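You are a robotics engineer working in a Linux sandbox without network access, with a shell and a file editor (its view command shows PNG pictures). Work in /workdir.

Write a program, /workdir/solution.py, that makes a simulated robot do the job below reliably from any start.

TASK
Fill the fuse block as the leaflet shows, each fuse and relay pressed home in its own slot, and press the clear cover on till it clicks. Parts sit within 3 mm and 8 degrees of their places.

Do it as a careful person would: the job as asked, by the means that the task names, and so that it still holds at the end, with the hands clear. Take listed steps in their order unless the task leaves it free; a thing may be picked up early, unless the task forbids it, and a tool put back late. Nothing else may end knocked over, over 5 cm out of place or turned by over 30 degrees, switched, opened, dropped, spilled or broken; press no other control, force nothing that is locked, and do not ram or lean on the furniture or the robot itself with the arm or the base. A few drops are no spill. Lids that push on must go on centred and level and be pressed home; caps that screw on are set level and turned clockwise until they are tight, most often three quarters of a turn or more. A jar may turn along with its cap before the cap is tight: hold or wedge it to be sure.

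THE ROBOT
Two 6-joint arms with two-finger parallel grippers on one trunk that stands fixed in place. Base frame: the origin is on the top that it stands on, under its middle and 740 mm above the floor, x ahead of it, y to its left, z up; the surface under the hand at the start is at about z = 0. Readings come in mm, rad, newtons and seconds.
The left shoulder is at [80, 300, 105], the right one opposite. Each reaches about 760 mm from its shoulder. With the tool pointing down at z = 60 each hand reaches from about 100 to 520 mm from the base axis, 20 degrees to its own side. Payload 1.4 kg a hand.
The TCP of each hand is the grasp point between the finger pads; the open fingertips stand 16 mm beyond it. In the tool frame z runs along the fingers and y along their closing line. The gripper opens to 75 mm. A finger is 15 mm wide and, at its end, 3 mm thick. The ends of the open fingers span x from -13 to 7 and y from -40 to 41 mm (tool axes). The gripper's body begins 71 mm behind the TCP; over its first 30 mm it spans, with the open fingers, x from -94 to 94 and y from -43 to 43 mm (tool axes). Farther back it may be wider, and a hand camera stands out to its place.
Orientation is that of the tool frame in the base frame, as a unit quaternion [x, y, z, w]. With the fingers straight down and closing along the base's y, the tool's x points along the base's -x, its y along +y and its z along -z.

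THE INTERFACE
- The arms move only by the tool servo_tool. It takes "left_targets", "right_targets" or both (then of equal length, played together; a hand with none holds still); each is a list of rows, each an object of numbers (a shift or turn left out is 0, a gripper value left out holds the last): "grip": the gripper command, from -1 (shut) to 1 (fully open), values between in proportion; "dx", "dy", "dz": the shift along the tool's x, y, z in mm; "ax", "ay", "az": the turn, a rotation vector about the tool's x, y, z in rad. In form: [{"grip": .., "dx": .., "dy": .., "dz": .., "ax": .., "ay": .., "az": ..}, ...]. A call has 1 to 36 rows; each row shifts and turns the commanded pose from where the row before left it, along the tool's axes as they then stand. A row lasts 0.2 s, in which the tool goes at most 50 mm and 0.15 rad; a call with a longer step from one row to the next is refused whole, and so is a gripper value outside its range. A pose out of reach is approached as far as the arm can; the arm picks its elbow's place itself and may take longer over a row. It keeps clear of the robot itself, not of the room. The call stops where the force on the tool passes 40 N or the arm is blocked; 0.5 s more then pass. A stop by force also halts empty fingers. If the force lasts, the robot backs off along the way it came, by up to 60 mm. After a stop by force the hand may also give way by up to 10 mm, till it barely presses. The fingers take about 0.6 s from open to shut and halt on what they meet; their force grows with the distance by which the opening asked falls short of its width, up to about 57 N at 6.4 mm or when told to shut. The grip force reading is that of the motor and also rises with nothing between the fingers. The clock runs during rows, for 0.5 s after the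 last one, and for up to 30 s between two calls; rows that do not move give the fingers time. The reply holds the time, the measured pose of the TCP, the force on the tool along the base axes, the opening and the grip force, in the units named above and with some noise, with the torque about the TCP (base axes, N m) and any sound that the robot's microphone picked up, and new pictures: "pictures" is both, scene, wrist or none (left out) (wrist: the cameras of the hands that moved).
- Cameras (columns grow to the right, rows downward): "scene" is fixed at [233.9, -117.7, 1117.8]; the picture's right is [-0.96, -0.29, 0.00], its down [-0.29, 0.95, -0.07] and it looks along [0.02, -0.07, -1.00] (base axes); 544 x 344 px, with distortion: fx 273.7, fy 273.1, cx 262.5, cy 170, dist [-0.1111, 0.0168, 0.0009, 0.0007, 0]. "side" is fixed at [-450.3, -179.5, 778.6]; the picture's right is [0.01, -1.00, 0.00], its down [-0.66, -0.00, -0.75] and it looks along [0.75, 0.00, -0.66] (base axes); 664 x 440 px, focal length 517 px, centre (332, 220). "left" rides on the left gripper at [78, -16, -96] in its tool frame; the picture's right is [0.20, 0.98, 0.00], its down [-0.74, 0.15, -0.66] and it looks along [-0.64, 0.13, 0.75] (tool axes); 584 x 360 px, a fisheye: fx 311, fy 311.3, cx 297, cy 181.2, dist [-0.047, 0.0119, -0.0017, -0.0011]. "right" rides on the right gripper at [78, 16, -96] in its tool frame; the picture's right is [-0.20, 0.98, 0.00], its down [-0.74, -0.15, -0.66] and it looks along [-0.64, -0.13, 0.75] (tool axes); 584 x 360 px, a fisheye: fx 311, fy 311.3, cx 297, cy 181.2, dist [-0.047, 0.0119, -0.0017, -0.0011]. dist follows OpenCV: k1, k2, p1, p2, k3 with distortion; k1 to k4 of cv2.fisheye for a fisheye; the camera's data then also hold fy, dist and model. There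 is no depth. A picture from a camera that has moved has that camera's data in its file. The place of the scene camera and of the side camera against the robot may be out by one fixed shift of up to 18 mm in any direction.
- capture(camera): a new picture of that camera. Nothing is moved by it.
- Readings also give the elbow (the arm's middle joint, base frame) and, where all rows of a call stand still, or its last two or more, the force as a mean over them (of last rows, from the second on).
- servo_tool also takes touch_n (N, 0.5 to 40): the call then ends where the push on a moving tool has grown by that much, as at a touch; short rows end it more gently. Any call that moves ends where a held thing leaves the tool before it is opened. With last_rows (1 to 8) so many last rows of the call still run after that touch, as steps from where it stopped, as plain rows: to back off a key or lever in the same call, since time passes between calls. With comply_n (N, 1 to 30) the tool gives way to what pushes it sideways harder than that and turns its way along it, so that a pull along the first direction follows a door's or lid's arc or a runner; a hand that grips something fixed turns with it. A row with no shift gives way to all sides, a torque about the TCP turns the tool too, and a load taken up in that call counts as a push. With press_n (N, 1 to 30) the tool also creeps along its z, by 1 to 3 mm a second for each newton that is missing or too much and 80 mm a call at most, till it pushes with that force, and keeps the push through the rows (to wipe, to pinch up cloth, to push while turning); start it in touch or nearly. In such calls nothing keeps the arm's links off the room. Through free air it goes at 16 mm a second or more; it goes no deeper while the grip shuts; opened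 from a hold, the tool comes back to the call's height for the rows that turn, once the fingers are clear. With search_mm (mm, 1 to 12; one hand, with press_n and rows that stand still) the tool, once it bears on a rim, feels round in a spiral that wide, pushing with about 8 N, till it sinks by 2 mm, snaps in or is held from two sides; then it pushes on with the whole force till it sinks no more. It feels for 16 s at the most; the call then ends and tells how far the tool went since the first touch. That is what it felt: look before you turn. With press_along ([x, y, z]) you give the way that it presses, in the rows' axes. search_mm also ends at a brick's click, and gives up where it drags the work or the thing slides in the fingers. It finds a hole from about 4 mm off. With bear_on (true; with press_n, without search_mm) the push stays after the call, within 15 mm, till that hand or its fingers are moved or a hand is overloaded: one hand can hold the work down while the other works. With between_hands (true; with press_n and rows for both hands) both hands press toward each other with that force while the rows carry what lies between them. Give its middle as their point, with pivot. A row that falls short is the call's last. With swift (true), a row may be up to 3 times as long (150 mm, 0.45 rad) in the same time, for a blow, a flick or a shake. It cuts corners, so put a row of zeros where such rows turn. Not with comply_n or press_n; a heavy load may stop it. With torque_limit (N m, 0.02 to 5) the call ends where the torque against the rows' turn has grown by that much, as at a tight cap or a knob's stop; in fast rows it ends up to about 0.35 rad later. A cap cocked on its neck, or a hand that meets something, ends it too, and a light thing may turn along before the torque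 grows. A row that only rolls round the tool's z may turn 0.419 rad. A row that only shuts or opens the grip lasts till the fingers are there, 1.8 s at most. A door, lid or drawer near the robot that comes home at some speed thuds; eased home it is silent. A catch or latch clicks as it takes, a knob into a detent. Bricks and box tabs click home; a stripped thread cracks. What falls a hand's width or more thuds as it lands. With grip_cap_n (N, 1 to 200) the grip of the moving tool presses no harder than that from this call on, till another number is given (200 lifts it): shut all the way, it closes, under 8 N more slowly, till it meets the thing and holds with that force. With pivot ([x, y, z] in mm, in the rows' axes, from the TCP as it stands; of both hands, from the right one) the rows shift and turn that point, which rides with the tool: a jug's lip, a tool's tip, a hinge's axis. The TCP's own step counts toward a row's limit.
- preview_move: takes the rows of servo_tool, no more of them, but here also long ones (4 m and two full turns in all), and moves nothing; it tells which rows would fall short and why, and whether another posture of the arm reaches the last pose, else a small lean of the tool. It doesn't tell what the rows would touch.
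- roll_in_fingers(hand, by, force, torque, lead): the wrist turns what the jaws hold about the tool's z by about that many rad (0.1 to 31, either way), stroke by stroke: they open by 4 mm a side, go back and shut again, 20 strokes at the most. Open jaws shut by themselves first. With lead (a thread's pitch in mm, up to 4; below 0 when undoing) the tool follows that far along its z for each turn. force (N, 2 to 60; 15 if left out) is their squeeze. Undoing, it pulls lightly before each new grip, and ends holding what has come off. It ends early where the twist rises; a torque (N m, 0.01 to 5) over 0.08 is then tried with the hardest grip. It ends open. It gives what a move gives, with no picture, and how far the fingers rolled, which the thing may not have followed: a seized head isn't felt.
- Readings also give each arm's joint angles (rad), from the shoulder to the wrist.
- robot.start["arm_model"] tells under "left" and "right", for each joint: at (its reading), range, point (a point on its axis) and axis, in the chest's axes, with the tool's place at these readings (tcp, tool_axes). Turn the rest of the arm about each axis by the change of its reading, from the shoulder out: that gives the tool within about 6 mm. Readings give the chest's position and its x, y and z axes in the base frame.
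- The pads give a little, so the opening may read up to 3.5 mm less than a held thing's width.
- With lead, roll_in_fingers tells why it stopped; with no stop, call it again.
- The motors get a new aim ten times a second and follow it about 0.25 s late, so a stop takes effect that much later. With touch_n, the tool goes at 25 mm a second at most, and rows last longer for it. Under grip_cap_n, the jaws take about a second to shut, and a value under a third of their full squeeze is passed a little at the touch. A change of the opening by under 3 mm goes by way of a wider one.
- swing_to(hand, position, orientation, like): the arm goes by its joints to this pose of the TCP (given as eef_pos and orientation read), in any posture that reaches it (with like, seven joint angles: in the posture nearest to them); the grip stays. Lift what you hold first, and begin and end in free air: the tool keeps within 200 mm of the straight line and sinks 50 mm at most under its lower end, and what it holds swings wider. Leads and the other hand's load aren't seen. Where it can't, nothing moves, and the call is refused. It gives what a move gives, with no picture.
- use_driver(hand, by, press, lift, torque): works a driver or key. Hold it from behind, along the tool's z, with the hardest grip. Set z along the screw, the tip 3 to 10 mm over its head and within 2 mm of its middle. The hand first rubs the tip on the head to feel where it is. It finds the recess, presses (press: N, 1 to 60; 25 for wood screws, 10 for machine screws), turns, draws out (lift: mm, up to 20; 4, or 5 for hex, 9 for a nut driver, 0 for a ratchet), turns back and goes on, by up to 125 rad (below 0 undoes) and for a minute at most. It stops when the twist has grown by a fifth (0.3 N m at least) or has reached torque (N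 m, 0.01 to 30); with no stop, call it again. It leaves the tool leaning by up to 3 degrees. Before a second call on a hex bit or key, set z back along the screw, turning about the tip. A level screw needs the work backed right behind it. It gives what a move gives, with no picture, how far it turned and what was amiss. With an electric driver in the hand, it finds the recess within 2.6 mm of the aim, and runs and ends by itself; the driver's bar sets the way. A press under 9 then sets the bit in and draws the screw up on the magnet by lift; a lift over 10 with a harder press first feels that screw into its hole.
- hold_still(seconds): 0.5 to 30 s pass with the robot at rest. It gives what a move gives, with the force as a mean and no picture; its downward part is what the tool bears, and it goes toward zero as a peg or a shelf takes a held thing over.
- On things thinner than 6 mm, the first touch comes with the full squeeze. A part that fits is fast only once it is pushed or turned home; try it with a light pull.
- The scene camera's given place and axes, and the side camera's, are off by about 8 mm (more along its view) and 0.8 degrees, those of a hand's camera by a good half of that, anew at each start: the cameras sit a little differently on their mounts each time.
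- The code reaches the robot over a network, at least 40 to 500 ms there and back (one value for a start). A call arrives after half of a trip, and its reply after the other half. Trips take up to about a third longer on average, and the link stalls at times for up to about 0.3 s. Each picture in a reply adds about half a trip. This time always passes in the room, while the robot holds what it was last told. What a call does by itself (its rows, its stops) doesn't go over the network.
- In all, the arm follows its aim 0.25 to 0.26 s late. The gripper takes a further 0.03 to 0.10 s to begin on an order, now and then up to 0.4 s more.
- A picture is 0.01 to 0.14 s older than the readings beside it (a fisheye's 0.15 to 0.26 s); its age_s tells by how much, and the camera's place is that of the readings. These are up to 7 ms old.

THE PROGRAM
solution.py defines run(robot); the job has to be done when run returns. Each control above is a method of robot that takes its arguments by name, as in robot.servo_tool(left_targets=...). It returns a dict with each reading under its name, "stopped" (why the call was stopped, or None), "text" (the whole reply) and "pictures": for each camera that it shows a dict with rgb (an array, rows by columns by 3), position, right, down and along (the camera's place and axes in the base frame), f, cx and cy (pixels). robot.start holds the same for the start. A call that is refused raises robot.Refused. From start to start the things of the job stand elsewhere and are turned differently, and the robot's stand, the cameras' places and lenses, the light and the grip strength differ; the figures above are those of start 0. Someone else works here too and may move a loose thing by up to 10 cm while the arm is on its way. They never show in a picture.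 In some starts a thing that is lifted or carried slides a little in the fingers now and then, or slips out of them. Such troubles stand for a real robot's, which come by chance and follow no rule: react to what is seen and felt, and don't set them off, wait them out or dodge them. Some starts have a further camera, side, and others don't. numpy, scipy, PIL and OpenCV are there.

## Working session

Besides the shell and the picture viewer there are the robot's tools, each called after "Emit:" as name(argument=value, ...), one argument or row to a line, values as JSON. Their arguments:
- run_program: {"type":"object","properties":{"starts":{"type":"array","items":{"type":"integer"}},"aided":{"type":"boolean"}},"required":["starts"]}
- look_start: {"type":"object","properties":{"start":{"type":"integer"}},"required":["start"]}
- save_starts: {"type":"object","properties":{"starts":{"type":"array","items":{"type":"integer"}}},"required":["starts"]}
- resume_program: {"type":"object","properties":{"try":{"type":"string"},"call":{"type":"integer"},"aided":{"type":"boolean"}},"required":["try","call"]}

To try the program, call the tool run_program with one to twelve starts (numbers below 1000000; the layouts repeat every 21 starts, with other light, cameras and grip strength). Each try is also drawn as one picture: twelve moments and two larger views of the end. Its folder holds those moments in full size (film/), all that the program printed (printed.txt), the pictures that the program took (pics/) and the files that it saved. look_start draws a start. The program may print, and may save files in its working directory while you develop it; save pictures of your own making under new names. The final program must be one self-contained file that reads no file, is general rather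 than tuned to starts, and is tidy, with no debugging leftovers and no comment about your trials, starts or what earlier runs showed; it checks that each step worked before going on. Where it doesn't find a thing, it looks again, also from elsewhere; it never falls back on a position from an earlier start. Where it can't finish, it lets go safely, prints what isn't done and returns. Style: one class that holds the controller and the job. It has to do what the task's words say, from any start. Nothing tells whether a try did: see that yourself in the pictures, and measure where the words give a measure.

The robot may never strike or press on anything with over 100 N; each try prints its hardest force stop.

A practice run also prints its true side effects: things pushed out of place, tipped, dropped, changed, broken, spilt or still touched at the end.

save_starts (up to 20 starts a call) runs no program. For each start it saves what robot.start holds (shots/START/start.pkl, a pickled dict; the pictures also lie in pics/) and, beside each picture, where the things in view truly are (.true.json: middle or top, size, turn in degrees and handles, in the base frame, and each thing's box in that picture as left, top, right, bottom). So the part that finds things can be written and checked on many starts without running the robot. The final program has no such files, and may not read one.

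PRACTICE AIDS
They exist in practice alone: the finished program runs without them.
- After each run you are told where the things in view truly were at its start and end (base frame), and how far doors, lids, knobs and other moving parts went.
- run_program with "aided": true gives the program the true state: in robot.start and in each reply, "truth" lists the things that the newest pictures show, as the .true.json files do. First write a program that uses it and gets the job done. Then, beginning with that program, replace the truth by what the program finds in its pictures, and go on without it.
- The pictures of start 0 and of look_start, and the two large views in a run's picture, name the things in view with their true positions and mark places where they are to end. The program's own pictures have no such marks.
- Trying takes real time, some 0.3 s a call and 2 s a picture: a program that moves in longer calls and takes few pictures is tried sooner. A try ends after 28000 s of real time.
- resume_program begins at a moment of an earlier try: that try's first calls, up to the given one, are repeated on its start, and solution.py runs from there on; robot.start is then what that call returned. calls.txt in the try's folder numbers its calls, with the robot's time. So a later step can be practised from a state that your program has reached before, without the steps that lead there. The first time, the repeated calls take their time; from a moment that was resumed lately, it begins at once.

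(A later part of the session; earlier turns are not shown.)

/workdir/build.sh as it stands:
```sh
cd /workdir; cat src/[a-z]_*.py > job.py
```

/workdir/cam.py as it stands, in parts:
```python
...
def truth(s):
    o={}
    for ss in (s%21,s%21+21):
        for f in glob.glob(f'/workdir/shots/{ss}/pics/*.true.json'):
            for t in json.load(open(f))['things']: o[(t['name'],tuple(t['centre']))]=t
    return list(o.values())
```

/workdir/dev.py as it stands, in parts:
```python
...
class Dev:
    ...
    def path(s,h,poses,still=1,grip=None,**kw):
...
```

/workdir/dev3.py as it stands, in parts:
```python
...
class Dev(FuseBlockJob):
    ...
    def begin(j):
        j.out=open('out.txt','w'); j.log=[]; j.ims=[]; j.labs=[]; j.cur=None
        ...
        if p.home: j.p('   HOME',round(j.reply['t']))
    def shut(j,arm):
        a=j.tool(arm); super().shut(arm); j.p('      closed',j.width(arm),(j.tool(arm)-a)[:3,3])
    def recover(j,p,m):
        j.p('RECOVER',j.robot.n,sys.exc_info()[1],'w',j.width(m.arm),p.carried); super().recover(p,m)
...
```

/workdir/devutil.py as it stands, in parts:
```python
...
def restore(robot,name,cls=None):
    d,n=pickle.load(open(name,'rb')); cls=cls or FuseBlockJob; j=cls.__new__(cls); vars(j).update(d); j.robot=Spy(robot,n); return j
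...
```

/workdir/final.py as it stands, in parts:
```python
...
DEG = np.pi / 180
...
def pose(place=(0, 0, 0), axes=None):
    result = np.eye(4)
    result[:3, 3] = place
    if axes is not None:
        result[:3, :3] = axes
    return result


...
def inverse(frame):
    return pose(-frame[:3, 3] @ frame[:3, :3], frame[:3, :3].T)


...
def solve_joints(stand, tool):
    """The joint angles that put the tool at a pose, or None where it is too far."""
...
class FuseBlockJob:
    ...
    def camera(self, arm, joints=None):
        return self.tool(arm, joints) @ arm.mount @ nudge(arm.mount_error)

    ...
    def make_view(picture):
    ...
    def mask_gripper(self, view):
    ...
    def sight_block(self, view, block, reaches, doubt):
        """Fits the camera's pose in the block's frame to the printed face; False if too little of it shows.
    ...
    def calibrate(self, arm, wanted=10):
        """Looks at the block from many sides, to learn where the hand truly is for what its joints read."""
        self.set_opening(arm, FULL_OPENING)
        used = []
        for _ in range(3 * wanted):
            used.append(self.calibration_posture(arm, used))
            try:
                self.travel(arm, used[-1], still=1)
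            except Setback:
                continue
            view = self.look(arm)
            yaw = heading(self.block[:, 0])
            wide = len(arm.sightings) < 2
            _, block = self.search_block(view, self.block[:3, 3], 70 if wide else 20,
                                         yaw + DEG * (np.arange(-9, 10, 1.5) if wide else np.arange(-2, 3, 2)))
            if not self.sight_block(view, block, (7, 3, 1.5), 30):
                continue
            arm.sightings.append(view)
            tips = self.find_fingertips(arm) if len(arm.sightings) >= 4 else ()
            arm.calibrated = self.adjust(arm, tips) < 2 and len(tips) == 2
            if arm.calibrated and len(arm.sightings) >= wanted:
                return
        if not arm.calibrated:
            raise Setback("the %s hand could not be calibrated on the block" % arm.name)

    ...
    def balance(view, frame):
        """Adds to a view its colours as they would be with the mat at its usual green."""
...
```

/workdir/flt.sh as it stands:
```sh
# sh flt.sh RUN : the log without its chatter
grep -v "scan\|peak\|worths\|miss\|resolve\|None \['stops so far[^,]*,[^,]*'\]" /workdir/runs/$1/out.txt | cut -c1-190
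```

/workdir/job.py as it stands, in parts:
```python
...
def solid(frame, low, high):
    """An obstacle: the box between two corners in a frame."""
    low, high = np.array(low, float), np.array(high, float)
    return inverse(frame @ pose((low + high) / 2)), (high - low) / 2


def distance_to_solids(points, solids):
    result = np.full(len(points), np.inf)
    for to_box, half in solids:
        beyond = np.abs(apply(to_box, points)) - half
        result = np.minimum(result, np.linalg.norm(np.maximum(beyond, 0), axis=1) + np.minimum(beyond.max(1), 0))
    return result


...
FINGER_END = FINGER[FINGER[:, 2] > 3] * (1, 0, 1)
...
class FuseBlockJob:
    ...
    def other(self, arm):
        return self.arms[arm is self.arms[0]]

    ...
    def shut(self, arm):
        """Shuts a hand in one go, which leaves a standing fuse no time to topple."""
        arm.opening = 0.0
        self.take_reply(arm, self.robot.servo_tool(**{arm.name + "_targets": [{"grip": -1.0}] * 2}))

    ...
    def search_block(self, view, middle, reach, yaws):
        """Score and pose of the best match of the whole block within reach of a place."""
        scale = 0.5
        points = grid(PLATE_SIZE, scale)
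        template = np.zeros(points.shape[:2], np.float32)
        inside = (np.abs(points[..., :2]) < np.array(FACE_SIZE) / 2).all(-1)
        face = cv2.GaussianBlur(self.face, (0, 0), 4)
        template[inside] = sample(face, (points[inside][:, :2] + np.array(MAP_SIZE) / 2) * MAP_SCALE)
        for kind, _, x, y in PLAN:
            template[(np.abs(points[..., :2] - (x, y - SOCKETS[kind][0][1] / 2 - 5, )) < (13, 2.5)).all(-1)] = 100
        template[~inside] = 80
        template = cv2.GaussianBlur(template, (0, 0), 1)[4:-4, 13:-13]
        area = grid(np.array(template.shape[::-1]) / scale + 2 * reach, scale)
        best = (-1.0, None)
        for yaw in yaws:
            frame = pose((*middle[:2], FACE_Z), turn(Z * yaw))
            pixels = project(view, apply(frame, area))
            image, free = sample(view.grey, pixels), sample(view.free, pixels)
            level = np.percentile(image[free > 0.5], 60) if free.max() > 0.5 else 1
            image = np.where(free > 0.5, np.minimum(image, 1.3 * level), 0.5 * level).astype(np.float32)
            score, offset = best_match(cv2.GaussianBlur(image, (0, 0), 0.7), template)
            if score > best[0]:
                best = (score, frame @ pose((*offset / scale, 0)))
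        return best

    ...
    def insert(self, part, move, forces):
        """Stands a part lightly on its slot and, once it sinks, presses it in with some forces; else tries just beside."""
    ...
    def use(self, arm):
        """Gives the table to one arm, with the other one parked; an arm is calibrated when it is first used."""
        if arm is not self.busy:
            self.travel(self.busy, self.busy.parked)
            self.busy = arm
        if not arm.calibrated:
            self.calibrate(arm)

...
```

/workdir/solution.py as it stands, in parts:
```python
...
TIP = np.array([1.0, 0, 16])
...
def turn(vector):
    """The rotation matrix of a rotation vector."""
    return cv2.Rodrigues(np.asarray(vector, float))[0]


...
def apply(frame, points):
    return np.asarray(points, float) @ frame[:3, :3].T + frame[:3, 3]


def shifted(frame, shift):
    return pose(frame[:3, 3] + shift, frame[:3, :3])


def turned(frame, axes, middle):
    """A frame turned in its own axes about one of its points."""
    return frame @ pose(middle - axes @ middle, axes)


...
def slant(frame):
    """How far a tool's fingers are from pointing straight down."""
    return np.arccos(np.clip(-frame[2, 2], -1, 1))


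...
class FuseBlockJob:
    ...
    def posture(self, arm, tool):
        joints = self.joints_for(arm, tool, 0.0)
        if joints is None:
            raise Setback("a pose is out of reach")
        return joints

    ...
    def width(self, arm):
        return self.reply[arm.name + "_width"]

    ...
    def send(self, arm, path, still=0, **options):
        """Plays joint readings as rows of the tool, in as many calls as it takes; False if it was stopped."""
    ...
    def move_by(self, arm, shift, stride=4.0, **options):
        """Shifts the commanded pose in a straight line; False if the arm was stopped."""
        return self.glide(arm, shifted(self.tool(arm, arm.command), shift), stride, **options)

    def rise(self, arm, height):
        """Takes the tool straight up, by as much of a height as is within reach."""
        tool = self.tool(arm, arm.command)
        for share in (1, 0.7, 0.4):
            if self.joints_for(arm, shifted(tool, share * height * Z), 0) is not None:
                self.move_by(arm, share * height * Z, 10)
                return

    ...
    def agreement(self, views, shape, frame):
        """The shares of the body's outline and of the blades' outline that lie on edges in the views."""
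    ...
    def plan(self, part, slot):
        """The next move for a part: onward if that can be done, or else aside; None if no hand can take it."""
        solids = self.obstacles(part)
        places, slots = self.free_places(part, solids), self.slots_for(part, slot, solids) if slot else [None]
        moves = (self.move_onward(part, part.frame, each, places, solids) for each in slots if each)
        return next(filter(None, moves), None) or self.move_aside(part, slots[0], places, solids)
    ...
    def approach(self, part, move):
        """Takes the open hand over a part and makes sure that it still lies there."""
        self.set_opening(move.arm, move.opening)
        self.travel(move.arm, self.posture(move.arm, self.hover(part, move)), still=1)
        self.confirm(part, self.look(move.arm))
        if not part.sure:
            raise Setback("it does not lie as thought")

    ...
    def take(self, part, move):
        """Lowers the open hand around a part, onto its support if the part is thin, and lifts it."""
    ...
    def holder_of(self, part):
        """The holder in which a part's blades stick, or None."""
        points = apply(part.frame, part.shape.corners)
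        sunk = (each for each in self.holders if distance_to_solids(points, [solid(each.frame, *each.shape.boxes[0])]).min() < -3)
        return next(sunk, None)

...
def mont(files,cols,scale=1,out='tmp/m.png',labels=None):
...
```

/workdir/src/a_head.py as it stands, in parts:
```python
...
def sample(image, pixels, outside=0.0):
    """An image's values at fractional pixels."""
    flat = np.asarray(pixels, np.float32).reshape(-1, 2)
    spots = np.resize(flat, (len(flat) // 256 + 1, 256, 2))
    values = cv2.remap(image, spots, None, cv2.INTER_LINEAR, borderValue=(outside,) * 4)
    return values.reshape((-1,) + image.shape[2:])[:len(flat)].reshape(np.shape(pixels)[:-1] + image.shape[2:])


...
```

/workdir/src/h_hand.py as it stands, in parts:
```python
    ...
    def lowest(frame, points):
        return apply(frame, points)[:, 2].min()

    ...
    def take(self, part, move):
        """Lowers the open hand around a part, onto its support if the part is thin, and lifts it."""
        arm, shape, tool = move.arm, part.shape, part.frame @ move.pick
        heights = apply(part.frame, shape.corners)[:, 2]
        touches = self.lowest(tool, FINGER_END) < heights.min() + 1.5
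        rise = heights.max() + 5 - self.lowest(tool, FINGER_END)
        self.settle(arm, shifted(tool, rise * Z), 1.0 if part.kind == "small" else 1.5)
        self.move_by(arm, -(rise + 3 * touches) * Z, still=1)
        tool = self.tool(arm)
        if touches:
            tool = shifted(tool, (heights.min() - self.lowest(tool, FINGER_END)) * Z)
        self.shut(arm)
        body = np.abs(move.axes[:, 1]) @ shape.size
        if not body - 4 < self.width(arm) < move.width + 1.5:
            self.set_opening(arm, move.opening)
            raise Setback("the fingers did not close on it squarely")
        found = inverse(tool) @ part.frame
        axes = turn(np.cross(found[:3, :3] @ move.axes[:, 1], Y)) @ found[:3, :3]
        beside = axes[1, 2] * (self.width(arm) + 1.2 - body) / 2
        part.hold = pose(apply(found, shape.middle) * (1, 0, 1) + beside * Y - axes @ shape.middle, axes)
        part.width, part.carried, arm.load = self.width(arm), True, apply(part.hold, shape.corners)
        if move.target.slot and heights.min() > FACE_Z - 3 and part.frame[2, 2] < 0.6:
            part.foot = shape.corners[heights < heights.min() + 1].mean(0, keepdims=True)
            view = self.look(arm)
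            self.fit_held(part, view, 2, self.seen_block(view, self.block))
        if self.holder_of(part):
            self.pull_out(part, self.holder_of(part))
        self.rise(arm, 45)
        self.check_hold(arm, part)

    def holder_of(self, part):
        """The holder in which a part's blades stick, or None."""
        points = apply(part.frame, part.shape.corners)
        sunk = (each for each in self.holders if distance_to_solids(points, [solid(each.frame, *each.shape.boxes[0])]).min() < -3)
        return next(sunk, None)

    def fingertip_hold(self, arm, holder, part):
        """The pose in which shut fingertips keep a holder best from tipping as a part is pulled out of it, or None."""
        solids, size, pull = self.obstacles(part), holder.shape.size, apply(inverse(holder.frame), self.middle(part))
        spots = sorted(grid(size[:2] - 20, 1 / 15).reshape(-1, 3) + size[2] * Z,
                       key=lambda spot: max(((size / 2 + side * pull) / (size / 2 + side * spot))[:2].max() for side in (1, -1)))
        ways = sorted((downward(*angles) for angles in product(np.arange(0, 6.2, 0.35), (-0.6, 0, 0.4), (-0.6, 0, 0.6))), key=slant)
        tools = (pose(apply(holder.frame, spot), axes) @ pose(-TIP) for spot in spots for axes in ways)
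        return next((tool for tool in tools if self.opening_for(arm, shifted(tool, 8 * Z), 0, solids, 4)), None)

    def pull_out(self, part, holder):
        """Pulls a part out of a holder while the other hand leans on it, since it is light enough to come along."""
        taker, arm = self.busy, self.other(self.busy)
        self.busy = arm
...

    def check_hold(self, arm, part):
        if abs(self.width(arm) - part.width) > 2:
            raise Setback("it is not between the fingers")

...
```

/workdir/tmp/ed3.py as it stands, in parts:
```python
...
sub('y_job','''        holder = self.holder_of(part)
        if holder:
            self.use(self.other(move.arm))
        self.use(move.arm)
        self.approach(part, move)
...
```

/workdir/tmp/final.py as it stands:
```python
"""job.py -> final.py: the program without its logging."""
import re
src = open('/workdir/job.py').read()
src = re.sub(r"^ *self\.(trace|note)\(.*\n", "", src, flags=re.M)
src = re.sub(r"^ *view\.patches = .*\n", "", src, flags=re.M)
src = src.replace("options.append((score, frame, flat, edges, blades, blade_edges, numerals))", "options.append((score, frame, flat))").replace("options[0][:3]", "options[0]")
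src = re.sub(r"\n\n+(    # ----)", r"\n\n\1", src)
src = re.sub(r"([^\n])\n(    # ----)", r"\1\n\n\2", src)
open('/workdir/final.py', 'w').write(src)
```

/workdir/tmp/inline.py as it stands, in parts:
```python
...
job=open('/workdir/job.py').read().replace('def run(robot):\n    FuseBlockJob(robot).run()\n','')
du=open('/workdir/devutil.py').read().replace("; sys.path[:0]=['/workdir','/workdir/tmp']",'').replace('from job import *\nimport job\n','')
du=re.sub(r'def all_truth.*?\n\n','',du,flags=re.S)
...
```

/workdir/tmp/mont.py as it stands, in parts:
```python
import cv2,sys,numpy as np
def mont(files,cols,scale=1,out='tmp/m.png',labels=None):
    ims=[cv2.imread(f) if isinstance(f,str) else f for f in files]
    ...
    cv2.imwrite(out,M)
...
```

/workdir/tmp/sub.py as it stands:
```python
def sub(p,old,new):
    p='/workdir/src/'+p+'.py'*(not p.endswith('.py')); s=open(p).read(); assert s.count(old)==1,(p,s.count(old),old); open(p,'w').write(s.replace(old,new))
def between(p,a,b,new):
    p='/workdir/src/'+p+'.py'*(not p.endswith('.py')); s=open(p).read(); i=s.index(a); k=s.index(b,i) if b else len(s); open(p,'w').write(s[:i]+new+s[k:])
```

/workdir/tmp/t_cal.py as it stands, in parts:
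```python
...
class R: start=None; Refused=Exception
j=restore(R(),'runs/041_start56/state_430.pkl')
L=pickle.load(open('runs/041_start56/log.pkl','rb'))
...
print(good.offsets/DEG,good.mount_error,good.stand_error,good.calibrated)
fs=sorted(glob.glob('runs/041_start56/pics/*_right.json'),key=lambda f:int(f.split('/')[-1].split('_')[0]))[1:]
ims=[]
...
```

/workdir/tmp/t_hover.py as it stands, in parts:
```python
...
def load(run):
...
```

```bash
cd /workdir; python3 - <<'E'
import sys; sys.path.insert(0,'/workdir/tmp')
from sub import *
sub('c_calib','image, free = sample(view.grey, pixels), sample(view.free, pixels)','image, free = sample(view.rgb, pixels).min(-1), sample(view.free, pixels)')
E
sh build.sh; python3 tmp/t_cal.py 30 | cut -c1-110; grep -n "def best_match" -A14 src/a_head.py
```

```text
[-0.3   0.   -0.06 -1.85 -0.62 -1.24] [-1.1   4.55 -1.44  0.    0.   -0.  ] [-1.26 -0.23  0.58 -0.01 -0.02] Tr
/576_right.json 0.48 search err [ 5.95 -4.25  9.71  2.94  1.45 -0.25] True 20 | from truth True 20 elev 57 [ 0
/578_right.json 0.40 search err [ 9.59 -0.99 12.22  2.14  0.77 -0.25] True 22 | from truth True 22 elev 50 [ 0
/580_right.json 0.38 search err [11.71  4.24 10.79  2.07  1.22 -1.59] True 12 | from truth True 12 elev 52 [-0
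/582_right.json 0.31 search err [ 40.22 -17.33  12.81   3.07   1.21   2.72] False 0 | from truth True 21 elev 
/584_right.json 0.28 search err [ 23.17 -15.53  12.69   2.07   1.09  -0.1 ] True 8 | from truth True 20 elev 3
/586_right.json 0.34 search err [  8.   -16.55   9.97   2.03   0.92   1.37] True 20 | from truth True 20 elev 
/589_right.json 0.41 search err [  3.16 -12.17  10.06   2.51   1.02  -1.68] True 16 | from truth True 16 elev 
/592_right.json 0.44 search err [32.67  1.47 12.87  2.79  1.35 -0.21] False 0 | from truth False 0 elev 31 
/594_right.json 0.43 search err [28.75 -0.07 11.6   2.89  1.57 -0.25] True 6 | from truth True 22 elev 30 [ 0.
/596_right.json 0.35 search err [23.72 -6.51 12.49  3.07  1.56 -1.8 ] True 22 | from truth True 22 elev 30 [ 0
/598_right.json 0.31 search err [ 19.15 -57.    11.57   2.25   0.95   1.31] False 0 | from truth True 14 elev 
/600_right.json 0.46 search err [ 0.26 -5.21  9.43  2.13  1.03 -0.13] True 16 | from truth True 16 elev 60 [ 0
/602_right.json 0.40 search err [35.39  1.14 12.52  2.83  1.51 -1.72] False 0 | from truth True 5 elev 31 [-0.
/604_right.json 0.32 search err [24.93  0.67 11.8   2.18  1.03 -0.13] True 4 | from truth True 17 elev 40 [-0.
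/606_right.json 0.39 search err [36.94 -1.82 14.79  2.54  1.11 -0.15] True 6 | from truth True 20 elev 26 [ 0.
/608_right.json 0.33 search err [ 12.66 -17.21  12.15   2.46   1.16   1.36] True 20 | from truth True 20 elev 
/610_right.json 0.35 search err [12.6   2.23 12.69  2.32  1.   -0.16] True 14 | from truth True 14 elev 50 [ 0
/613_right.json 0.38 search err [15.63 -7.06 11.57  2.01  1.1  -0.09] True 23 | from truth True 23 elev 37 [-0
/615_right.json 0.46 search err [ 3.96 -3.52 10.22  2.49  1.23 -1.64] True 19 | from truth True 19 elev 61 [-0
/617_right.json 0.34 search err [ 18.36 -15.34  10.73   2.51   1.23  -0.13] True 20 | from truth True 20 elev 
/619_right.json 0.44 search err [33.59  1.3  12.82  2.67  1.42 -1.66] True 5 | from truth True 20 elev 27 [ 0.
/621_right.json 0.52 search err [ 6.85 -0.54  9.8   3.17  1.49 -0.36] True 22 | from truth True 22 elev 59 [-0
/623_right.json 0.28 search err [ 28.06 -55.05  11.77   2.63   1.01  -0.24] False 0 | from truth True 12 elev 
/625_right.json 0.40 search err [30.04  3.74 12.89  2.61  1.38  1.35] True 5 | from truth True 15 elev 36 [ 0.
/627_right.json 0.49 search err [ 7.53 -3.39 11.53  3.01  1.26 -0.28] True 22 | from truth True 22 elev 58 [ 0
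/629_right.json 0.32 search err [ 15.98 -13.81  11.9    2.29   1.28   1.4 ] True 24 | from truth True 24 elev 
/631_right.json 0.41 search err [ 8.03 -4.6  10.01  2.59  1.4  -0.15] True 21 | from truth True 21 elev 52 [ 0
/633_right.json 0.36 search err [26.98  0.81 12.62  2.3   1.2   1.4 ] True 6 | from truth True 21 elev 37 [-0.
/636_right.json 0.30 search err [ 31.35 -19.37  12.6    2.31   1.04   1.36] False 0 | from truth True 21 elev 
/638_right.json 0.30 search err [27.55 -0.79 11.33  2.87  1.56  2.7 ] False 0 | from truth True 6 elev 33 [-0.
228:def best_match(image, template):
229-    """Score and fractional offset from the image's middle at which a template fits best."""
230-    scores = np.nan_to_num(cv2.matchTemplate(image, template, cv2.TM_CCOEFF_NORMED))
231-    _, score, _, (column, row) = cv2.minMaxLoc(scores)
232-    offset = np.array([column, row]) - (np.array(scores.shape[::-1]) - 1) / 2
233-    for axis, (line, at) in enumerate(((scores[row], column), (scores[:, column], row))):
234-        if not 0 < at < len(line) - 1:
235-            return 0.0, offset
236-        offset[axis] += (line[at - 1] - line[at + 1]) / min(2 * (line[at - 1] - 2 * line[at] + line[at + 1]), -1e-9)
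237-    return score, offset
238-
239-
240-def corners(low, high):
241-    return np.array(list(product(*zip(low, high))), float)
242-
```

```bash
cd /workdir; python3 - <<'E'
import sys; sys.path.insert(0,'/workdir/tmp')
from sub import *
sub('c_calib','if not self.sight_block(view, block, (7, 3, 1.5), 30):','if not self.sight_block(view, block, (7, 7, 3, 1.5), 30) or view.patches < len(self.face_patches) / 3:')
E
sed -i "s/^src = re.sub(r\"^ \*view.*$//" tmp/final.py; cat tmp/final.py | sed -n 3,6p
sh build.sh; cat > tmp/t_cal2.py <<'E'
import sys,glob,json; sys.path.insert(0,'/workdir')
from devutil import *
class R: start=None; Refused=Exception
fs=sorted(glob.glob('runs/041_start56/pics/*_right.json'),key=lambda f:int(f.split('/')[-1].split('_')[0]))[1:]
for first in (0,30,60):
    j=restore(R(),'runs/041_start56/state_430.pkl'); arm=j.helper; it=iter(fs[first:])
    def look(arm):
        f=next(it); d=json.load(open(f)); d['rgb']=cv2.imread(f.replace('json','png'))[:,:,::-1]
        v=j.make_view(d); v.arm=arm; v.opening=75
        v.joints=solve_joints(pose(arm.base),v.pose@inverse(arm.mount)); v.pose=j.camera(arm,v.joints); j.mask_gripper(v); j.balance(v,j.block); print(f[-15:-11],len(arm.sightings),end='; '); return v
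    j.look=look; j.set_opening=j.travel=lambda *a,**k:None; j.calibration_posture=lambda *a:0
    j.calibrate(arm); print('\n',[v.patches for v in arm.sightings],arm.offsets/DEG,arm.mount_error[:3],arm.stand_error[:3])
E
python3 tmp/t_cal2.py
```

```text
src = open('/workdir/job.py').read()
src = re.sub(r"^ *self\.(trace|note)\(.*\n", "", src, flags=re.M)

src = src.replace("options.append((score, frame, flat, edges, blades, blade_edges, numerals))", "options.append((score, frame, flat))").replace("options[0][:3]", "options[0]")
/576 0; /578 1; /580 2; /582 3; /584 4; /586 5; /589 6; /592 7; /594 7; /596 8; /598 9; 
 [20, 21, 11, 20, 21, 20, 19, 22, 22, 14] [-0.29 -0.32  0.01 -1.76 -0.55 -1.26] [-1.09  3.98 -0.33] [-1.36 -0.38  0.37]
/714 0; /716 1; /718 2; /721 3; /723 4; /725 5; /727 6; /729 7; /731 8; /733 9; 
 [24, 15, 14, 16, 21, 21, 12, 20, 21, 20] [-0.3  -0.13  0.03 -1.78 -0.58 -1.26] [-1.02  4.05 -0.73] [-0.97 -0.17  0.35]
/870 0; /872 1; /874 1; /876 1; /878 2; /880 3; /882 4; /884 4; /886 5; /888 6; /891 7; /893 8; /895 9; 
 [19, 21, 21, 14, 22, 21, 22, 20, 23, 21] [-0.28  0.13 -0.15 -1.81 -0.59 -1.12] [-1.07  4.31 -0.99] [-1.04 -0.78  0.57]
```

```bash
cd /workdir; cat > e4.py <<'E'
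from dev3 import *
class D(Dev):
    def show(j,what,arm,part):
        v=j.look(arm); T={t['name']:t for t in j.reply['truth']}
        h=T.get('fuse holder'); r=[t for t in j.reply['truth'] if t['name'].startswith('red') and t['centre'][1]>-120]
        print(what,j.robot.n,'F',j.reply[arm.name+'_ft_force'],'w',j.width(arm),'slant %.0f'%(slant(j.tool(arm))/DEG),'holder',h and (h['centre'],h['yaw'],h['tilt']),'red',[(t['centre'],t['yaw'],t['tilt']) for t in r],'agree',np.array(j.agreement([v],j.holders[0].shape,j.holders[0].frame)))
        j.ims.append(v.rgb.astype(np.uint8)[:,:,::-1].copy()); j.labs.append(what)
    def pull_out(j,part,holder):
        arm=j.busy; j.show('grip',arm,part)
        j.rise(arm,20); j.show('up20',arm,part)
        j.move_by(arm,-20*Z); j.show('down',arm,part)
        tool=j.tool(arm,arm.command); real=j.tool(arm)
        side=np.sign(tool[:3,1]@(holder.frame[:3,3]-tool[:3,3]))
        pivot=TIP+side*(j.width(arm)/2+3)*Y
        gap=apply(real,pivot)[2]-18
        print('side',side,'gap',gap)
        prev=0
        for a in (0,10,20,30,40,50):
            path=[j.posture(arm,shifted(turned(tool,turn(X*side*b*DEG),pivot),-(gap+8)*Z)) for b in np.linspace(prev,a,4)[1:]]
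            j.send(arm,path,still=2); j.show('pry %d'%a,arm,part); prev=a
        j.rise(arm,30); j.show('up',arm,part)
        raise SystemError
def run(robot):
    j=restore(robot,'/workdir/runs/040_start54/state_86.pkl',D); j.begin(); j.reply=robot.start
    p=[p for p in j.parts if j.holder_of(p)][0]; slot=j.slots[4]; m=j.plan(p,slot)
    r=robot.preview_move(right_targets=[{'dz':20.}]*3+[{'dx':200.}]*3); print({k:v for k,v in r.items() if k!='pictures'})
    r=robot.preview_move(right_targets=[{'dz':2.}]*3); print({k:v for k,v in r.items() if k!='pictures'})
    j.approach(p,m); j.ims=[]; j.labs=[]
    try: j.take(p,m)
    except SystemError: pass
    except Exception: print(traceback.format_exc())
    mont(j.ims,4,0.8,'e.png',j.labs)
E
printf "import sys; sys.path.insert(0,'/workdir')\nfrom e4 import run\n" > solution.py; sh build.sh
```

```text
(no output)
```

Emit:
resume_program(
  try="040_start54",
  call=86,
  aided=true,
)

```text
start 54: the program ran to its end; ended at 250 s after 27 calls; force stops 0; side effects: fb small is still touched; picture: runs/042_start54/film.png
truly, at the start (base frame, mm): red small fuse middle [350.0, -20.0, 22.0], turned 0.0 degrees; blue small fuse middle [201.0, -174.0, 10.0], turned -53.0 degrees; yellow small fuse middle [326.0, -106.0, 13.0], turned 50.0 degrees; blue small fuse middle [407.0, -45.0, 10.0], turned -121.0 degrees; red small fuse middle [232.0, -227.0, 13.0], turned 101.0 degrees; green maxi fuse middle [276.0, 201.0, 5.0], turned -105.0 degrees; orange maxi fuse middle [412.0, 22.0, 5.0], turned -122.0 degrees; green maxi fuse middle [184.0, -26.0, 5.0], turned -11.0 degrees; white cube relay middle [180.0, -314.0, 19.0], turned -100.0 degrees; grey cube relay middle [135.0, -443.0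, 19.0], turned 162.0 degrees; grey cube relay middle [376.0, -424.0, 14.0], turned -73.0 degrees; clear fuse cover middle [501.0, -524.0, 33.0], turned -171.0 degrees; leaflet middle [573.0, -133.0, 133.0], turned -90.0 degrees; relay holder middle [287.0, -516.0, 9.0], turned -94.0 degrees; fuse holder middle [305.0, 50.0, 9.0], turned -90.0 degrees
truly, at the end (base frame, mm): red small fuse middle [342.0, -21.0, 31.0], turned 1.0 degrees; blue small fuse middle [201.0, -174.0, 10.0], turned -53.0 degrees; yellow small fuse middle [326.0, -106.0, 13.0], turned 50.0 degrees; blue small fuse middle [407.0, -45.0, 10.0], turned -121.0 degrees; red small fuse middle [232.0, -227.0, 13.0], turned 101.0 degrees; green maxi fuse middle [276.0, 201.0, 5.0], turned -105.0 degrees; orange maxi fuse middle [412.0, 22.0, 5.0], turned -122.0 degrees; green maxi fuse middle [184.0, -26.0, 5.0], turned -11.0 degrees; white cube relay middle [180.0, -314.0, 19.0], turned -100.0 degrees; grey cube relay middle [135.0, -443.0, 19.0], turned 162.0 degrees; grey cube relay middle [376.0, -424.0, 14.0], turned -73.0 degrees; clear fuse cover middle [501.0, -524.0, 33.0], turned -171.0 degrees; fuse holder middle [304.0, 49.0, 11.0], turned -91.0 degrees; leaflet middle [573.0, -133.0, 133.0], turned -90.0 degrees
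412.0, 22.0, 5.0], 'size': [29.0, 9.0, 34.0], 'yaw': -122.0, 'tilt': 90, 'foot_top_z': [0.0, 9.0]}, {'name': 'green maxi fuse', 'centre': [184.0, -26.0, 5.0], 'size': [29.0, 9.0, 34.0], 'yaw': -11.0, 'tilt': 90, 'foot_top_z': [0.0, 9.0]}, {'name': 'white cube relay', 'centre': [180.0, -314.0, 19.0], 'size': [28.0, 28.0, 38.0], 'yaw': -100.0, 'tilt': 0, 'foot_top_z': [0.0, 38.0]}, {'name': 'grey cube relay', 'centre': [135.0, -443.0, 19.0], 'size': [28.0, 28.0, 38.0], 'yaw': 162.0, 'tilt': 0, 'foot_top_z': [0.0, 38.0]}, {'name': 'grey cube relay', 'centre': [376.0, -424.0, 14.0], 'size': [28.0, 28.0, 38.0], 'yaw': -73.0, 'tilt': 90, 'foot_top_z': [0.0, 28.0]}, {'name': 'clear fuse cover', 'centre': [501.0, -524.0, 33.0], 'size': [197.0, 127.0, 66.0], 'yaw': -171.0, 'tilt': 0, 'foot_top_z': [0.0, 66.0]}, {'name': 'fuse holder', 'centre': [305.0, 50.0, 9.0], 'size': [200.0, 92.0, 18.0], 'yaw': -90.0, 'tilt': 0, 'foot_top_z': [0.0, 18.0]}, {'name': 'leaflet', 'centre': [573.0, -133.0, 133.0], 'size': [420.0, 193.0, 265.0], 'yaw': -90.0, 'tilt': 0, 'foot_top_z': [0.0, 265.0]}]}
grip 93 F [0.5, 0.6, 1.6] w 17.8 slant 0 holder ([305.0, 50.0, 9.0], -90.0, 0) red [([350.0, -20.0, 21.0], 0.0, 0)] agree [0.29 0.2 ]
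up20 95 F [-3.0, -2.0, -3.4] w 17.8 slant 0 holder ([305.0, 50.0, 14.0], -89.0, 6) red [([350.0, -19.0, 30.0], 0.0, 1)] agree [0.28 0.2 ]
down 97 F [2.3, 3.7, 1.9] w 17.8 slant 1 holder ([306.0, 50.0, 9.0], -89.0, 0) red [([352.0, -19.0, 22.0], 0.0, 0)] agree [0.44 0.2 ]
side 1.0 gap 4.792191100796103
pry 0 99 F [4.1, 3.7, 6.7] w 17.8 slant 1 holder ([306.0, 50.0, 9.0], -89.0, 0) red [([352.0, -19.0, 21.0], 0.0, 1)] agree [0.38 0.2 ]
pry 10 101 F [1.7, 2.2, 6.8] w 17.8 slant 10 holder ([306.0, 50.0, 9.0], -89.0, 0) red [([351.0, -19.0, 22.0], 0.0, 10)] agree [0.07 0.2 ]
pry 20 103 F [-0.1, 1.8, 6.6] w 17.8 slant 20 holder ([306.0, 50.0, 9.0], -89.0, 0) red [([350.0, -19.0, 24.0], 1.0, 20)] agree [0.05 0.2 ]
pry 30 105 F [-1.4, 1.4, 6.2] w 17.8 slant 30 holder ([306.0, 50.0, 9.0], -89.0, 0) red [([349.0, -19.0, 25.0], 1.0, 30)] agree [0.07 0.2 ]
pry 40 107 F [-1.8, 0.4, 6.3] w 17.8 slant 40 holder ([306.0, 50.0, 9.0], -89.0, 0) red [([348.0, -19.0, 26.0], 1.0, 40)] agree [0.05 0.2 ]
pry 50 109 F [-3.0, -0.8, 6.4] w 17.8 slant 51 holder ([306.0, 50.0, 9.0], -89.0, 0) red [([346.0, -19.0, 27.0], 1.0, 50)] agree [0.04 0.2 ]
up 111 F [0.3, -0.8, -4.4] w 17.8 slant 48 holder ([304.0, 49.0, 11.0], -91.0, 2) red [([342.0, -21.0, 31.0], 1.0, 48)] agree [0.06 0.2 ]
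```

```bash
cd /workdir; head -c 900 runs/042_start54/printed.txt; echo; grep -o "^{'[a-z]*': [^']*'[^']*'.\{0,300\}" runs/042_start54/printed.txt | cut -c1-330; python3 - <<'E'
import re
s=open('e4.py').read()
s=s.replace("""        j.rise(arm,20); j.show('up20',arm,part)
        j.move_by(arm,-20*Z); j.show('down',arm,part)
""","")
s=s.replace("for a in (0,10,20,30,40,50):","for a in (0,20,40,50,56,62):").replace("np.linspace(prev,a,4)","np.linspace(prev,a,6)")
s=s.replace("    def pull_out(","    def shut(j,arm):\n        j.move_by(arm,-7*Z,still=1); super().shut(arm)\n    def pull_out(")
s=s.replace("        raise SystemError","        j.rise(arm,30); j.show('up',arm,part)\n        raise SystemError")
s=re.sub(r"    r=robot.preview.*\n","",s)
open('e4.py','w').write(s)
import sys; sys.path.insert(0,'/workdir')
from cam import truth
import numpy as np
T=truth(17); h=[t for t in T if t['name']=='fuse holder'][0]; a=np.radians(h['yaw'])
for t in T:
    if 'maxi' in t['name']: d=np.array(t['centre'])-h['centre']; print(t['name'],d[0]*np.cos(a)+d[1]*np.sin(a),-d[0]*np.sin(a)+d[1]*np.cos(a),t['centre'][2],t['yaw']-h['yaw'],t['tilt'])
E
```

```text
{'stopped': None, 'text': 'right hand would fall short: row 5, 6 (row 5: joint 6 at its end (1 is at the shoulder); short by 177.0 mm and 0.0 rad; no clear posture reaches the last pose from here)', 'right hand would fall short': 'row 5, 6 (row 5: joint 6 at its end (1 is at the shoulder); short by 177.0 mm and 0.0 rad; no clear posture reaches the last pose from here)', 'truth': [{'name': 'red small fuse', 'centre': [350.0, -20.0, 22.0], 'size': [19.0, 5.0, 19.0], 'yaw': 0.0, 'tilt': 0, 'foot_top_z': [12.0, 31.0]}, {'name': 'blue small fuse', 'centre': [201.0, -174.0, 10.0], 'size': [19.0, 5.0, 19.0], 'yaw': -53.0, 'tilt': 0,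 'foot_top_z': [0.0, 19.0]}, {'name': 'yellow small fuse', 'centre': [326.0, -106.0, 13.0], 'size': [19.0, 5.0, 19.0], 'yaw': 50.0, 'tilt': 90, 'foot_top_z': [10.0, 15.0]}, {'name': 'blue small fuse', 'centre': [407.0, -45.0, 10.0], 'size': [19.0, 5.0, 19.0], 'yaw':
{'stopped': None, 'text': 'right hand would fall short: row 5, 6 (row 5: joint 6 at its end (1 is at the shoulder); short by 177.0 mm and 0.0 rad; no clear posture reaches the last pose from here)', 'right hand would fall short': 'row 5, 6 (row 5: joint 6 at its end (1 is at the shoulder); short by 177.0 mm and 0.0 rad; no
{'stopped': None, 'text': 'every row is in reach', 'every row is in reach': '', 'truth': [{'name': 'red small fuse', 'centre': [350.0, -20.0, 22.0], 'size': [19.0, 5.0, 19.0], 'yaw': 0.0, 'tilt': 0, 'foot_top_z': [12.0, 31.0]}, {'name': 'blue small fuse', 'centre': [201.0, -174.0, 10.0], 'size': [19.0, 5.0, 19.0], 'yaw': -
green maxi fuse -1.4142135623730994 -46.66904755831214 23.0 178.0 1
orange maxi fuse 227.6883835420683 -108.89444430272835 5.0 22.0 90
green maxi fuse -96.873629022557 89.80256121069154 5.0 -30.0 90
```

Emit:
resume_program(
  try="040_start54",
  call=86,
  aided=true,
)

```text
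start 54: the program ran to its end; ended at 251 s after 24 calls; force stops 0; side effects: fb small is still touched; picture: runs/043_start54/film.png
truly, at the start (base frame, mm): red small fuse middle [350.0, -20.0, 22.0], turned 0.0 degrees; blue small fuse middle [201.0, -174.0, 10.0], turned -53.0 degrees; yellow small fuse middle [326.0, -106.0, 13.0], turned 50.0 degrees; blue small fuse middle [407.0, -45.0, 10.0], turned -121.0 degrees; red small fuse middle [232.0, -227.0, 13.0], turned 101.0 degrees; green maxi fuse middle [276.0, 201.0, 5.0], turned -105.0 degrees; orange maxi fuse middle [412.0, 22.0, 5.0], turned -122.0 degrees; green maxi fuse middle [184.0, -26.0, 5.0], turned -11.0 degrees; white cube relay middle [180.0, -314.0, 19.0], turned -100.0 degrees; grey cube relay middle [135.0, -443.0, 19.0], turned 162.0 degrees; grey cube relay middle [376.0, -424.0, 14.0], turned -73.0 degrees; clear fuse cover middle [501.0, -524.0, 33.0], turned -171.0 degrees; leaflet middle [573.0, -133.0, 133.0], turned -90.0 degrees; relay holder middle [287.0, -516.0, 9.0], turned -94.0 degrees; fuse holder middle [305.0, 50.0, 9.0], turned -90.0 degrees
truly, at the end (base frame, mm): red small fuse middle [343.0, -21.0, 74.0], turned 0.0 degrees; blue small fuse middle [201.0, -174.0, 10.0], turned -53.0 degrees; yellow small fuse middle [326.0, -106.0, 13.0], turned 50.0 degrees; blue small fuse middle [407.0, -45.0, 10.0], turned -121.0 degrees; red small fuse middle [232.0, -227.0, 13.0], turned 101.0 degrees; green maxi fuse middle [276.0, 201.0, 5.0], turned -105.0 degrees; orange maxi fuse middle [412.0, 22.0, 5.0], turned -122.0 degrees; green maxi fuse middle [184.0, -26.0, 5.0], turned -11.0 degrees; white cube relay middle [180.0, -314.0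, 19.0], turned -100.0 degrees; grey cube relay middle [135.0, -443.0, 19.0], turned 162.0 degrees; grey cube relay middle [376.0, -424.0, 14.0], turned -73.0 degrees; clear fuse cover middle [501.0, -524.0, 33.0], turned -171.0 degrees; fuse holder middle [305.0, 50.0, 9.0], turned -90.0 degrees; leaflet middle [573.0, -133.0, 133.0], turned -90.0 degrees
grip 94 F [0.8, -0.2, 2.0] w 17.7 slant 0 holder ([305.0, 50.0, 9.0], -90.0, 0) red [([350.0, -20.0, 21.0], 0.0, 0)] agree [0.21 0.2 ]
side 1.0 gap -0.08825827126327468
pry 0 96 F [4.0, 3.8, 7.1] w 17.7 slant 0 holder ([305.0, 50.0, 9.0], -90.0, 0) red [([350.0, -20.0, 21.0], 0.0, 0)] agree [0.32 0.2 ]
pry 20 98 F [0.0, 1.6, 6.7] w 17.7 slant 20 holder ([305.0, 50.0, 9.0], -90.0, 0) red [([348.0, -20.0, 25.0], 0.0, 20)] agree [0.45 0.2 ]
pry 40 100 F [-3.3, 0.8, 6.7] w 17.7 slant 40 holder ([305.0, 50.0, 9.0], -90.0, 0) red [([345.0, -19.0, 28.0], 1.0, 40)] agree [0.17 0.2 ]
pry 50 102 F [-0.5, -0.1, 4.1] w 17.7 slant 51 holder ([305.0, 50.0, 9.0], -90.0, 0) red [([348.0, -19.0, 29.0], -1.0, 51)] agree [0.4 0.2]
pry 56 104 F [-1.1, 0.4, 4.3] w 17.7 slant 58 holder ([305.0, 50.0, 9.0], -90.0, 0) red [([348.0, -19.0, 30.0], -1.0, 58)] agree [0.4 0.2]
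pry 62 106 F [-0.7, 1.0, 4.2] w 17.7 slant 64 holder ([305.0, 50.0, 9.0], -90.0, 0) red [([347.0, -19.0, 30.0], -2.0, 64)] agree [0.25 0.2 ]
up 108 F [0.6, -0.4, -1.7] w 17.7 slant 62 holder ([305.0, 50.0, 9.0], -90.0, 0) red [([343.0, -22.0, 46.0], 1.0, 62)] agree [0.37 0.2 ]
up 110 F [0.7, -0.7, -0.9] w 17.7 slant 62 holder ([305.0, 50.0, 9.0], -90.0, 0) red [([343.0, -21.0, 74.0], 0.0, 62)] agree [0.26 0.2 ]
```

```bash
cd /workdir; python3 - <<'E'
import sys; sys.path.insert(0,'/workdir/tmp')
from sub import *
between('h_hand','    def holder_of(self, part):','    def check_hold(self','''    def holder_of(self, part):
        """The holder in which a part is wedged, with its blades across the holder's slots, or None."""
        points = apply(part.frame, part.shape.corners)
        for holder in self.holders:
            sunk = distance_to_solids(points, [solid(holder.frame, *holder.shape.boxes[0])]).min() < -1.5
            if sunk and part.frame[2, 2] > 0.95 and abs(part.frame[:3, 0] @ holder.frame[:3, 0]) < 0.7:
                return holder
        return None

    def pry_out(self, arm, holder):
        """Levers a wedged part out over a fingertip, since its holder is light enough to come along if it is pulled."""
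        tool = shifted(self.tool(arm, arm.command), -8 * Z)
        side = np.sign(tool[:3, 1] @ (holder.frame[:3, 3] - tool[:3, 3]))
        fulcrum = TIP + side * (self.width(arm) / 2 + 3) * Y
        self.send(arm, [self.posture(arm, turned(tool, turn(X * side * angle), fulcrum))
                        for angle in np.arange(0, 61, 4) * DEG], still=2)

''')
sub('h_hand','''        heights = apply(part.frame, shape.corners)[:, 2]
        touches = self.lowest(tool, FINGER_END) < heights.min() + 1.5
''','''        heights, holder = apply(part.frame, shape.corners)[:, 2], self.holder_of(part)
        support = holder.shape.size[2] if holder else heights.min()
        if holder:
            tool = shifted(tool, (support - self.lowest(tool, FINGER_END)) * Z)
        touches = self.lowest(tool, FINGER_END) < support + 1.5
''')
sub('h_hand','tool = shifted(tool, (heights.min() - self.lowest(tool, FINGER_END)) * Z)\n        self.shut','tool = shifted(tool, (support - self.lowest(tool, FINGER_END)) * Z)\n        self.shut')
sub('h_hand','''        if self.holder_of(part):
            self.pull_out(part, self.holder_of(part))
''','''        if holder:
            self.pry_out(arm, holder)
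''')
sub('y_job','''        if self.holder_of(part):
            self.use(self.other(move.arm))
''','')
E
grep -n "other(\|self.busy" src/*.py | cut -c1-170; sed -n '/def holder_of/,/def check_hold/p' src/h_hand.py | head -30; sh flt.sh 041_start55 | grep -n "pop" ; sh flt.sh 041_start55 | tail -42 | cut -c1-200
```

```text
src/b_motion.py:9:        self.worker = self.helper = self.busy = None
src/b_motion.py:80:    def other(self, arm):
src/b_motion.py:118:                theirs = self.frames(other, other.command if arm is self.busy else other.parked)
src/f_find.py:21:        arm = self.busy
src/y_job.py:11:        if arm is not self.busy:
src/y_job.py:12:            self.travel(self.busy, self.busy.parked)
src/y_job.py:13:            self.busy = arm
src/y_job.py:26:        self.busy = self.helper
src/y_job.py:166:            self.travel(self.busy, self.busy.parked)
    def holder_of(self, part):
        """The holder in which a part is wedged, with its blades across the holder's slots, or None."""
        points = apply(part.frame, part.shape.corners)
        for holder in self.holders:
            sunk = distance_to_solids(points, [solid(holder.frame, *holder.shape.boxes[0])]).min() < -1.5
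            if sunk and part.frame[2, 2] > 0.95 and abs(part.frame[:3, 0] @ holder.frame[:3, 0]) < 0.7:
                return holder
        return None

    def pry_out(self, arm, holder):
        """Levers a wedged part out over a fingertip, since its holder is light enough to come along if it is pulled."""
        tool = shifted(self.tool(arm, arm.command), -8 * Z)
        side = np.sign(tool[:3, 1] @ (holder.frame[:3, 3] - tool[:3, 3]))
        fulcrum = TIP + side * (self.width(arm) / 2 + 3) * Y
        self.send(arm, [self.posture(arm, turned(tool, turn(X * side * angle), fulcrum))
                        for angle in np.arange(0, 61, 4) * DEG], still=2)

    def check_hold(self, arm, part):
157:      ! 422 888  ['heard: pop'] w 28.10
SURVEY 376 784
   parts mg[-58, -10] cb[326, 146]
MOVE n 413 t 869 green maxi at [-58. -10.  11.] right  x 0 0 open 43.20 43.20 HOME [-58. -10.   0.]
      confirm 0.73 0.68 0.07 0.00 [ 0.1   0.11 -0.13 -0.01  0.07 -0.78]
       T-me [-5.6 -1.1 -0.2] yaw 135.0 tilt 0 (me 0)
      closed 28.10 [ 0.54 -0.44 -0.38]
      ! 422 888  ['heard: pop'] w 28.10
      held False 21 moved [ 0.12 -0.01  0.32] [ 0.19 -0.31 -0.25] [0.8  0.88] w 28.10 T-me [-6.8 -1.   1. ] yaw 135.0 tilt 0 (me 1)
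      held True 19 moved [ 1.08  0.97 -2.88] [0.12 1.23 0.15] [0.61 0.56] w 28.10 T-me [-5.2 -0.1 -2.6] yaw 135.0 tilt 0 (me 1)
      note [ 0.    0.   -0.42 -1.41 -0.03 19.  ] False T-me [-5.2 -0.1 -2.6] yaw 135.0 tilt 0 (me 1)
      press 12 False None [-1.7 -0.2 10.2]
      note [-0.63 -1.39 -5.04 19.  ] False T-me [-4.9 -0.9 -2.7] yaw 135.0 tilt 1 (me 1)
      ! 433 907  ['heard: snap'] w 28.10
      press 20 True None [-0.4  0.4 14.5]
   HOME 912
      check 1.00 0.33
      check 1.00 1.00
      check 1.00 1.00
      check 1.00 1.00
      check 0.79 0.00
      check 0.90 1.00
      check 1.00 1.00
      check 0.91 1.00
      check 1.00 1.00
      check 0.99 1.00
      check 0.99 1.00
MOVE n 439 t 918 black cover at [326. 146.  13.] right askew y 56 55 open 30.28 27.20 to [ 255. -225.    4.]
      confirm -0.11 0.66 0.07 1.00 [ 0.61 -0.56 -0.92 -0.06 -0.03  0.11]
       T-me [-6.  -2.1  1.2] yaw -142.0 tilt 0 (me 0)
      closed 13.50 [2.05 1.19 5.2 ]
FIND AGAIN 452 black cover
   parts cb[262, -226]
MOVE n 461 t 963 black cover at [ 262. -226.   11.] right  y 10 10 open 27.20 27.20 HOME [ 0. -0. 36.]
      confirm 0.61 0.83 0.20 0.00 [-1.02  0.03 -0.01  0.02  0.02 -0.18]
       T-me [-7.1  0.2  1.6] yaw 143.0 tilt 0 (me 1)
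      closed 13.90 [-0.01  0.08 -0.1 ]
      held False 11 moved [-0.18 -0.01 -0.23] [ 0.13 -0.09 -0.04] [0.69 0.2 ] w 13.90 T-me [-7.7  0.   1.6] yaw 135.0 tilt 1 (me 1)
      note [ 0.    0.    0.45  0.4  -3.53  0.  ] False T-me [-6.8 -0.6  0.9] yaw 135.0 tilt 1 (me 0)
      ! 476 994  ['heard: snap'] w 13.80
      press 12 True None [0.3 0.3 4.7]
   HOME 1000
END 1006 481 cpu 57 01:29:39
```

```bash
cd /workdir; grep -n -B8 -A4 "stopped" runs/041_start49/out.txt | cut -c1-260; grep -n -B6 -A3 "RECOVER 1085" runs/041_start56/out.txt | cut -c1-200; grep -A8 "MOVE n 1096" runs/041_start56/out.txt | cut -c1-200; grep -n "blue" -A16 runs/041_start50/out.txt | grep "MOVE\|press\|heard" | cut -c1-160
```

```text
228-      press 12 False None [ 2.8  1.7 14.8]
229-      note [ 1.36  0.53  0.11 10.  ] False T-me [-11.    9.2   1. ] yaw -45.0 tilt 1 (me 1)
230-      miss [ 1.22  0.11 -1.12]
231-      miss [ 0.03 -0.39  0.43]
232-      note [-0.5   0.    0.23 -0.05 -1.96 11.  ] False T-me [-10.6   9.1   0.8] yaw -45.0 tilt 1 (me 0)
233-      press 12 False None [-1.  -0.7  9.5]
234-      note [-0.25 -0.04 -5.52 11.  ] False T-me [-10.3   9.1   0.1] yaw -45.0 tilt 0 (me 0)
235-      press 20 False None [-1.1 -1.  17.3]
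236:      ! 354 716 stopped in row 3 (right hand): the force on the tool passed its limit at 40 N (the reading ['heard: snap', 'stopped in row 3 (right hand): the force on the tool passed its limit at 40 N (the readings are from after the stop); the commanded 
237:      press 28 True stopped in row 3 (right hand): the force on the tool passed its limit at 40 N (the readings are from after the stop); the commanded pose is now the measured one [ 1.1 -0.1  0.5]
238-   HOME 720
239-MOVE n 357 t 720 grey relay at [180.  51. -20.] right  y 5 5 open 41.40 41.40 HOME [58. 35.  0.]
240-      confirm 0.97 0.95 0.32 0.00 [-0.3  -0.09 -0.07  0.09 -0.08  0.93]
241-       T-me [-9.6 11.9  0.3] yaw 72.0 tilt 0 (me 0)
600-MOVE n 1079 t 2485 black cover at [297. 226.  13.] left  y 40 40 open 27.20 27.20 to [-435. -165.    4.]
601-      confirm 0.41 0.88 0.12 0.67 [ 0.19  0.47 -0.96  0.07  0.   -0.31]
602-       T-me [-5.7  1.7  1. ] yaw -65.0 tilt 0 (me 0)
603-      miss [-3.18 -1.52 -0.27]
604-      miss [-1.14  1.91 -4.49]
605-      miss [-1.05  0.62 -7.11]
606:RECOVER 1085 the hand does not get to its place w 27.50 False
607-FIND AGAIN 1086 black cover
608-      scan 0.67
609-      scan 0.06
MOVE n 1096 t 2517 black cover at [297. 227.  13.] left  y 40 40 open 27.20 27.20 to [-435. -165.    4.]
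      confirm 0.46 0.88 0.15 0.64 [ 0.27  0.02 -1.09  0.07  0.09 -0.27]
       T-me [-5.6  1.3  1.3] yaw -65.0 tilt 0 (me 0)
      miss [-0.83 -0.79  4.27]
      miss [-0.15  1.39 -3.09]
      miss [-1.28  0.12 -4.07]
      closed 13.50 [0.31 0.09 0.11]
FIND AGAIN 1111 black cover
      scan 0.61
82-MOVE n 93 t 253 red small at [-402.  -13.  -31.] right  y 0 0 open 19.10 19.10 HOME [-70. -41.   0.]
92-      ! 108 289  ['heard: snap'] w 4.20
95:MOVE n 112 t 295 blue small at [-307.  -99.  -31.] right  y 0 0 open 19.10 19.10 HOME [-35. -41.   0.]
105-      press 12 False None [-1.4  0.3  9.1]
107-      ! 130 330  ['heard: snap'] w 4.10
108-      press 20 True None [ 0.2 -0.6 16.5]
110-MOVE n 133 t 335 yellow small at [-150.  -69.  -31.] right  x 0 0 open 33.10 33.10 HOME [  0. -41.   0.]
122:MOVE n 151 t 368 blue small at [ 60. 182. -31.] right  x 20 20 open 33.10 33.10 HOME [ 35. -41.   0.]
131-      press 12 False None [-0.7  0.8 11.5]
133-      press 20 False None [ 0.2 -0.3 19.8]
134-      ! 169 402  ['heard: snap'] w 18.20
135-      press 28 True None [ 0.8  0.  23.7]
137-MOVE n 172 t 407 red small at [-93.  87. -41.] right  z 0 0 open 24.00 33.00 to [ 5. 30.  3.]
```

```bash
cd /workdir; grep -n "check" runs/041_start55/out.txt | head -11 | cut -c1-60; grep -n -B14 "SURVEY 376" runs/041_start55/out.txt | head -5 | cut -c1-200; grep -n "^37[0-9] " runs/041_start55/calls.txt | head -3; ls runs/041_start55/pics/*right.png | sed 's#.*/##;s/_right.png//' | sort -n | tr '\n' ' '; cat runs/*/out.txt | grep "  check" | awk '$3>0.5{print $2}' | sort -n | head -20 | tr '\n' ' '
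```

```text
267:      check 1.00 1.00
268:      check 1.00 1.00
269:      check 1.00 1.00
270:      check 1.00 1.00
271:      check 1.00 1.00
272:      check 0.12 1.00
273:      check 1.00 1.00
274:      check 0.97 1.00
275:      check 1.00 1.00
276:      check 0.96 1.00
277:      check 0.86 0.00
264-      ! 369 774 stopped in row 2 (right hand): the force on the tool passed its limit at 40 N (the reading ['heard: snap', 'stopped in row 2 (right hand): the force on the tool passed its limit at
265-      press 28 True stopped in row 2 (right hand): the force on the tool passed its limit at 40 N (the readings are from after the stop); the commanded pose is now the measured one [-0.5  1.2  0.8
266-   HOME 778
267-      check 1.00 1.00
268-      check 1.00 1.00
370:370 775.1 s servo_tool
371:371 776.4 s servo_tool
372:372 778.1 s servo_tool
000 009 012 015 017 021 024 027 030 032 035 039 043 046 051 055 059 063 066 072 076 079 083 087 091 094 098 102 105 109 113 121 125 135 143 146 156 163 166 176 185 188 198 205 209 219 234 238 242 245 249 264 278 283 286 290 295 309 322 326 330 333 337 353 361 365 370 377 384 389 393 400 407 412 416 425 428 431 434 438 441 444 447 450 453 457 461 464 467 475 480 484 491 494 508 511 514 517 523 527 0.00 0.00 0.10 0.12 0.18 0.18 0.21 0.29 0.33 0.36 0.36 0.37 0.39 0.40 0.40 0.40 0.40 0.41 0.42 0.42 
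```

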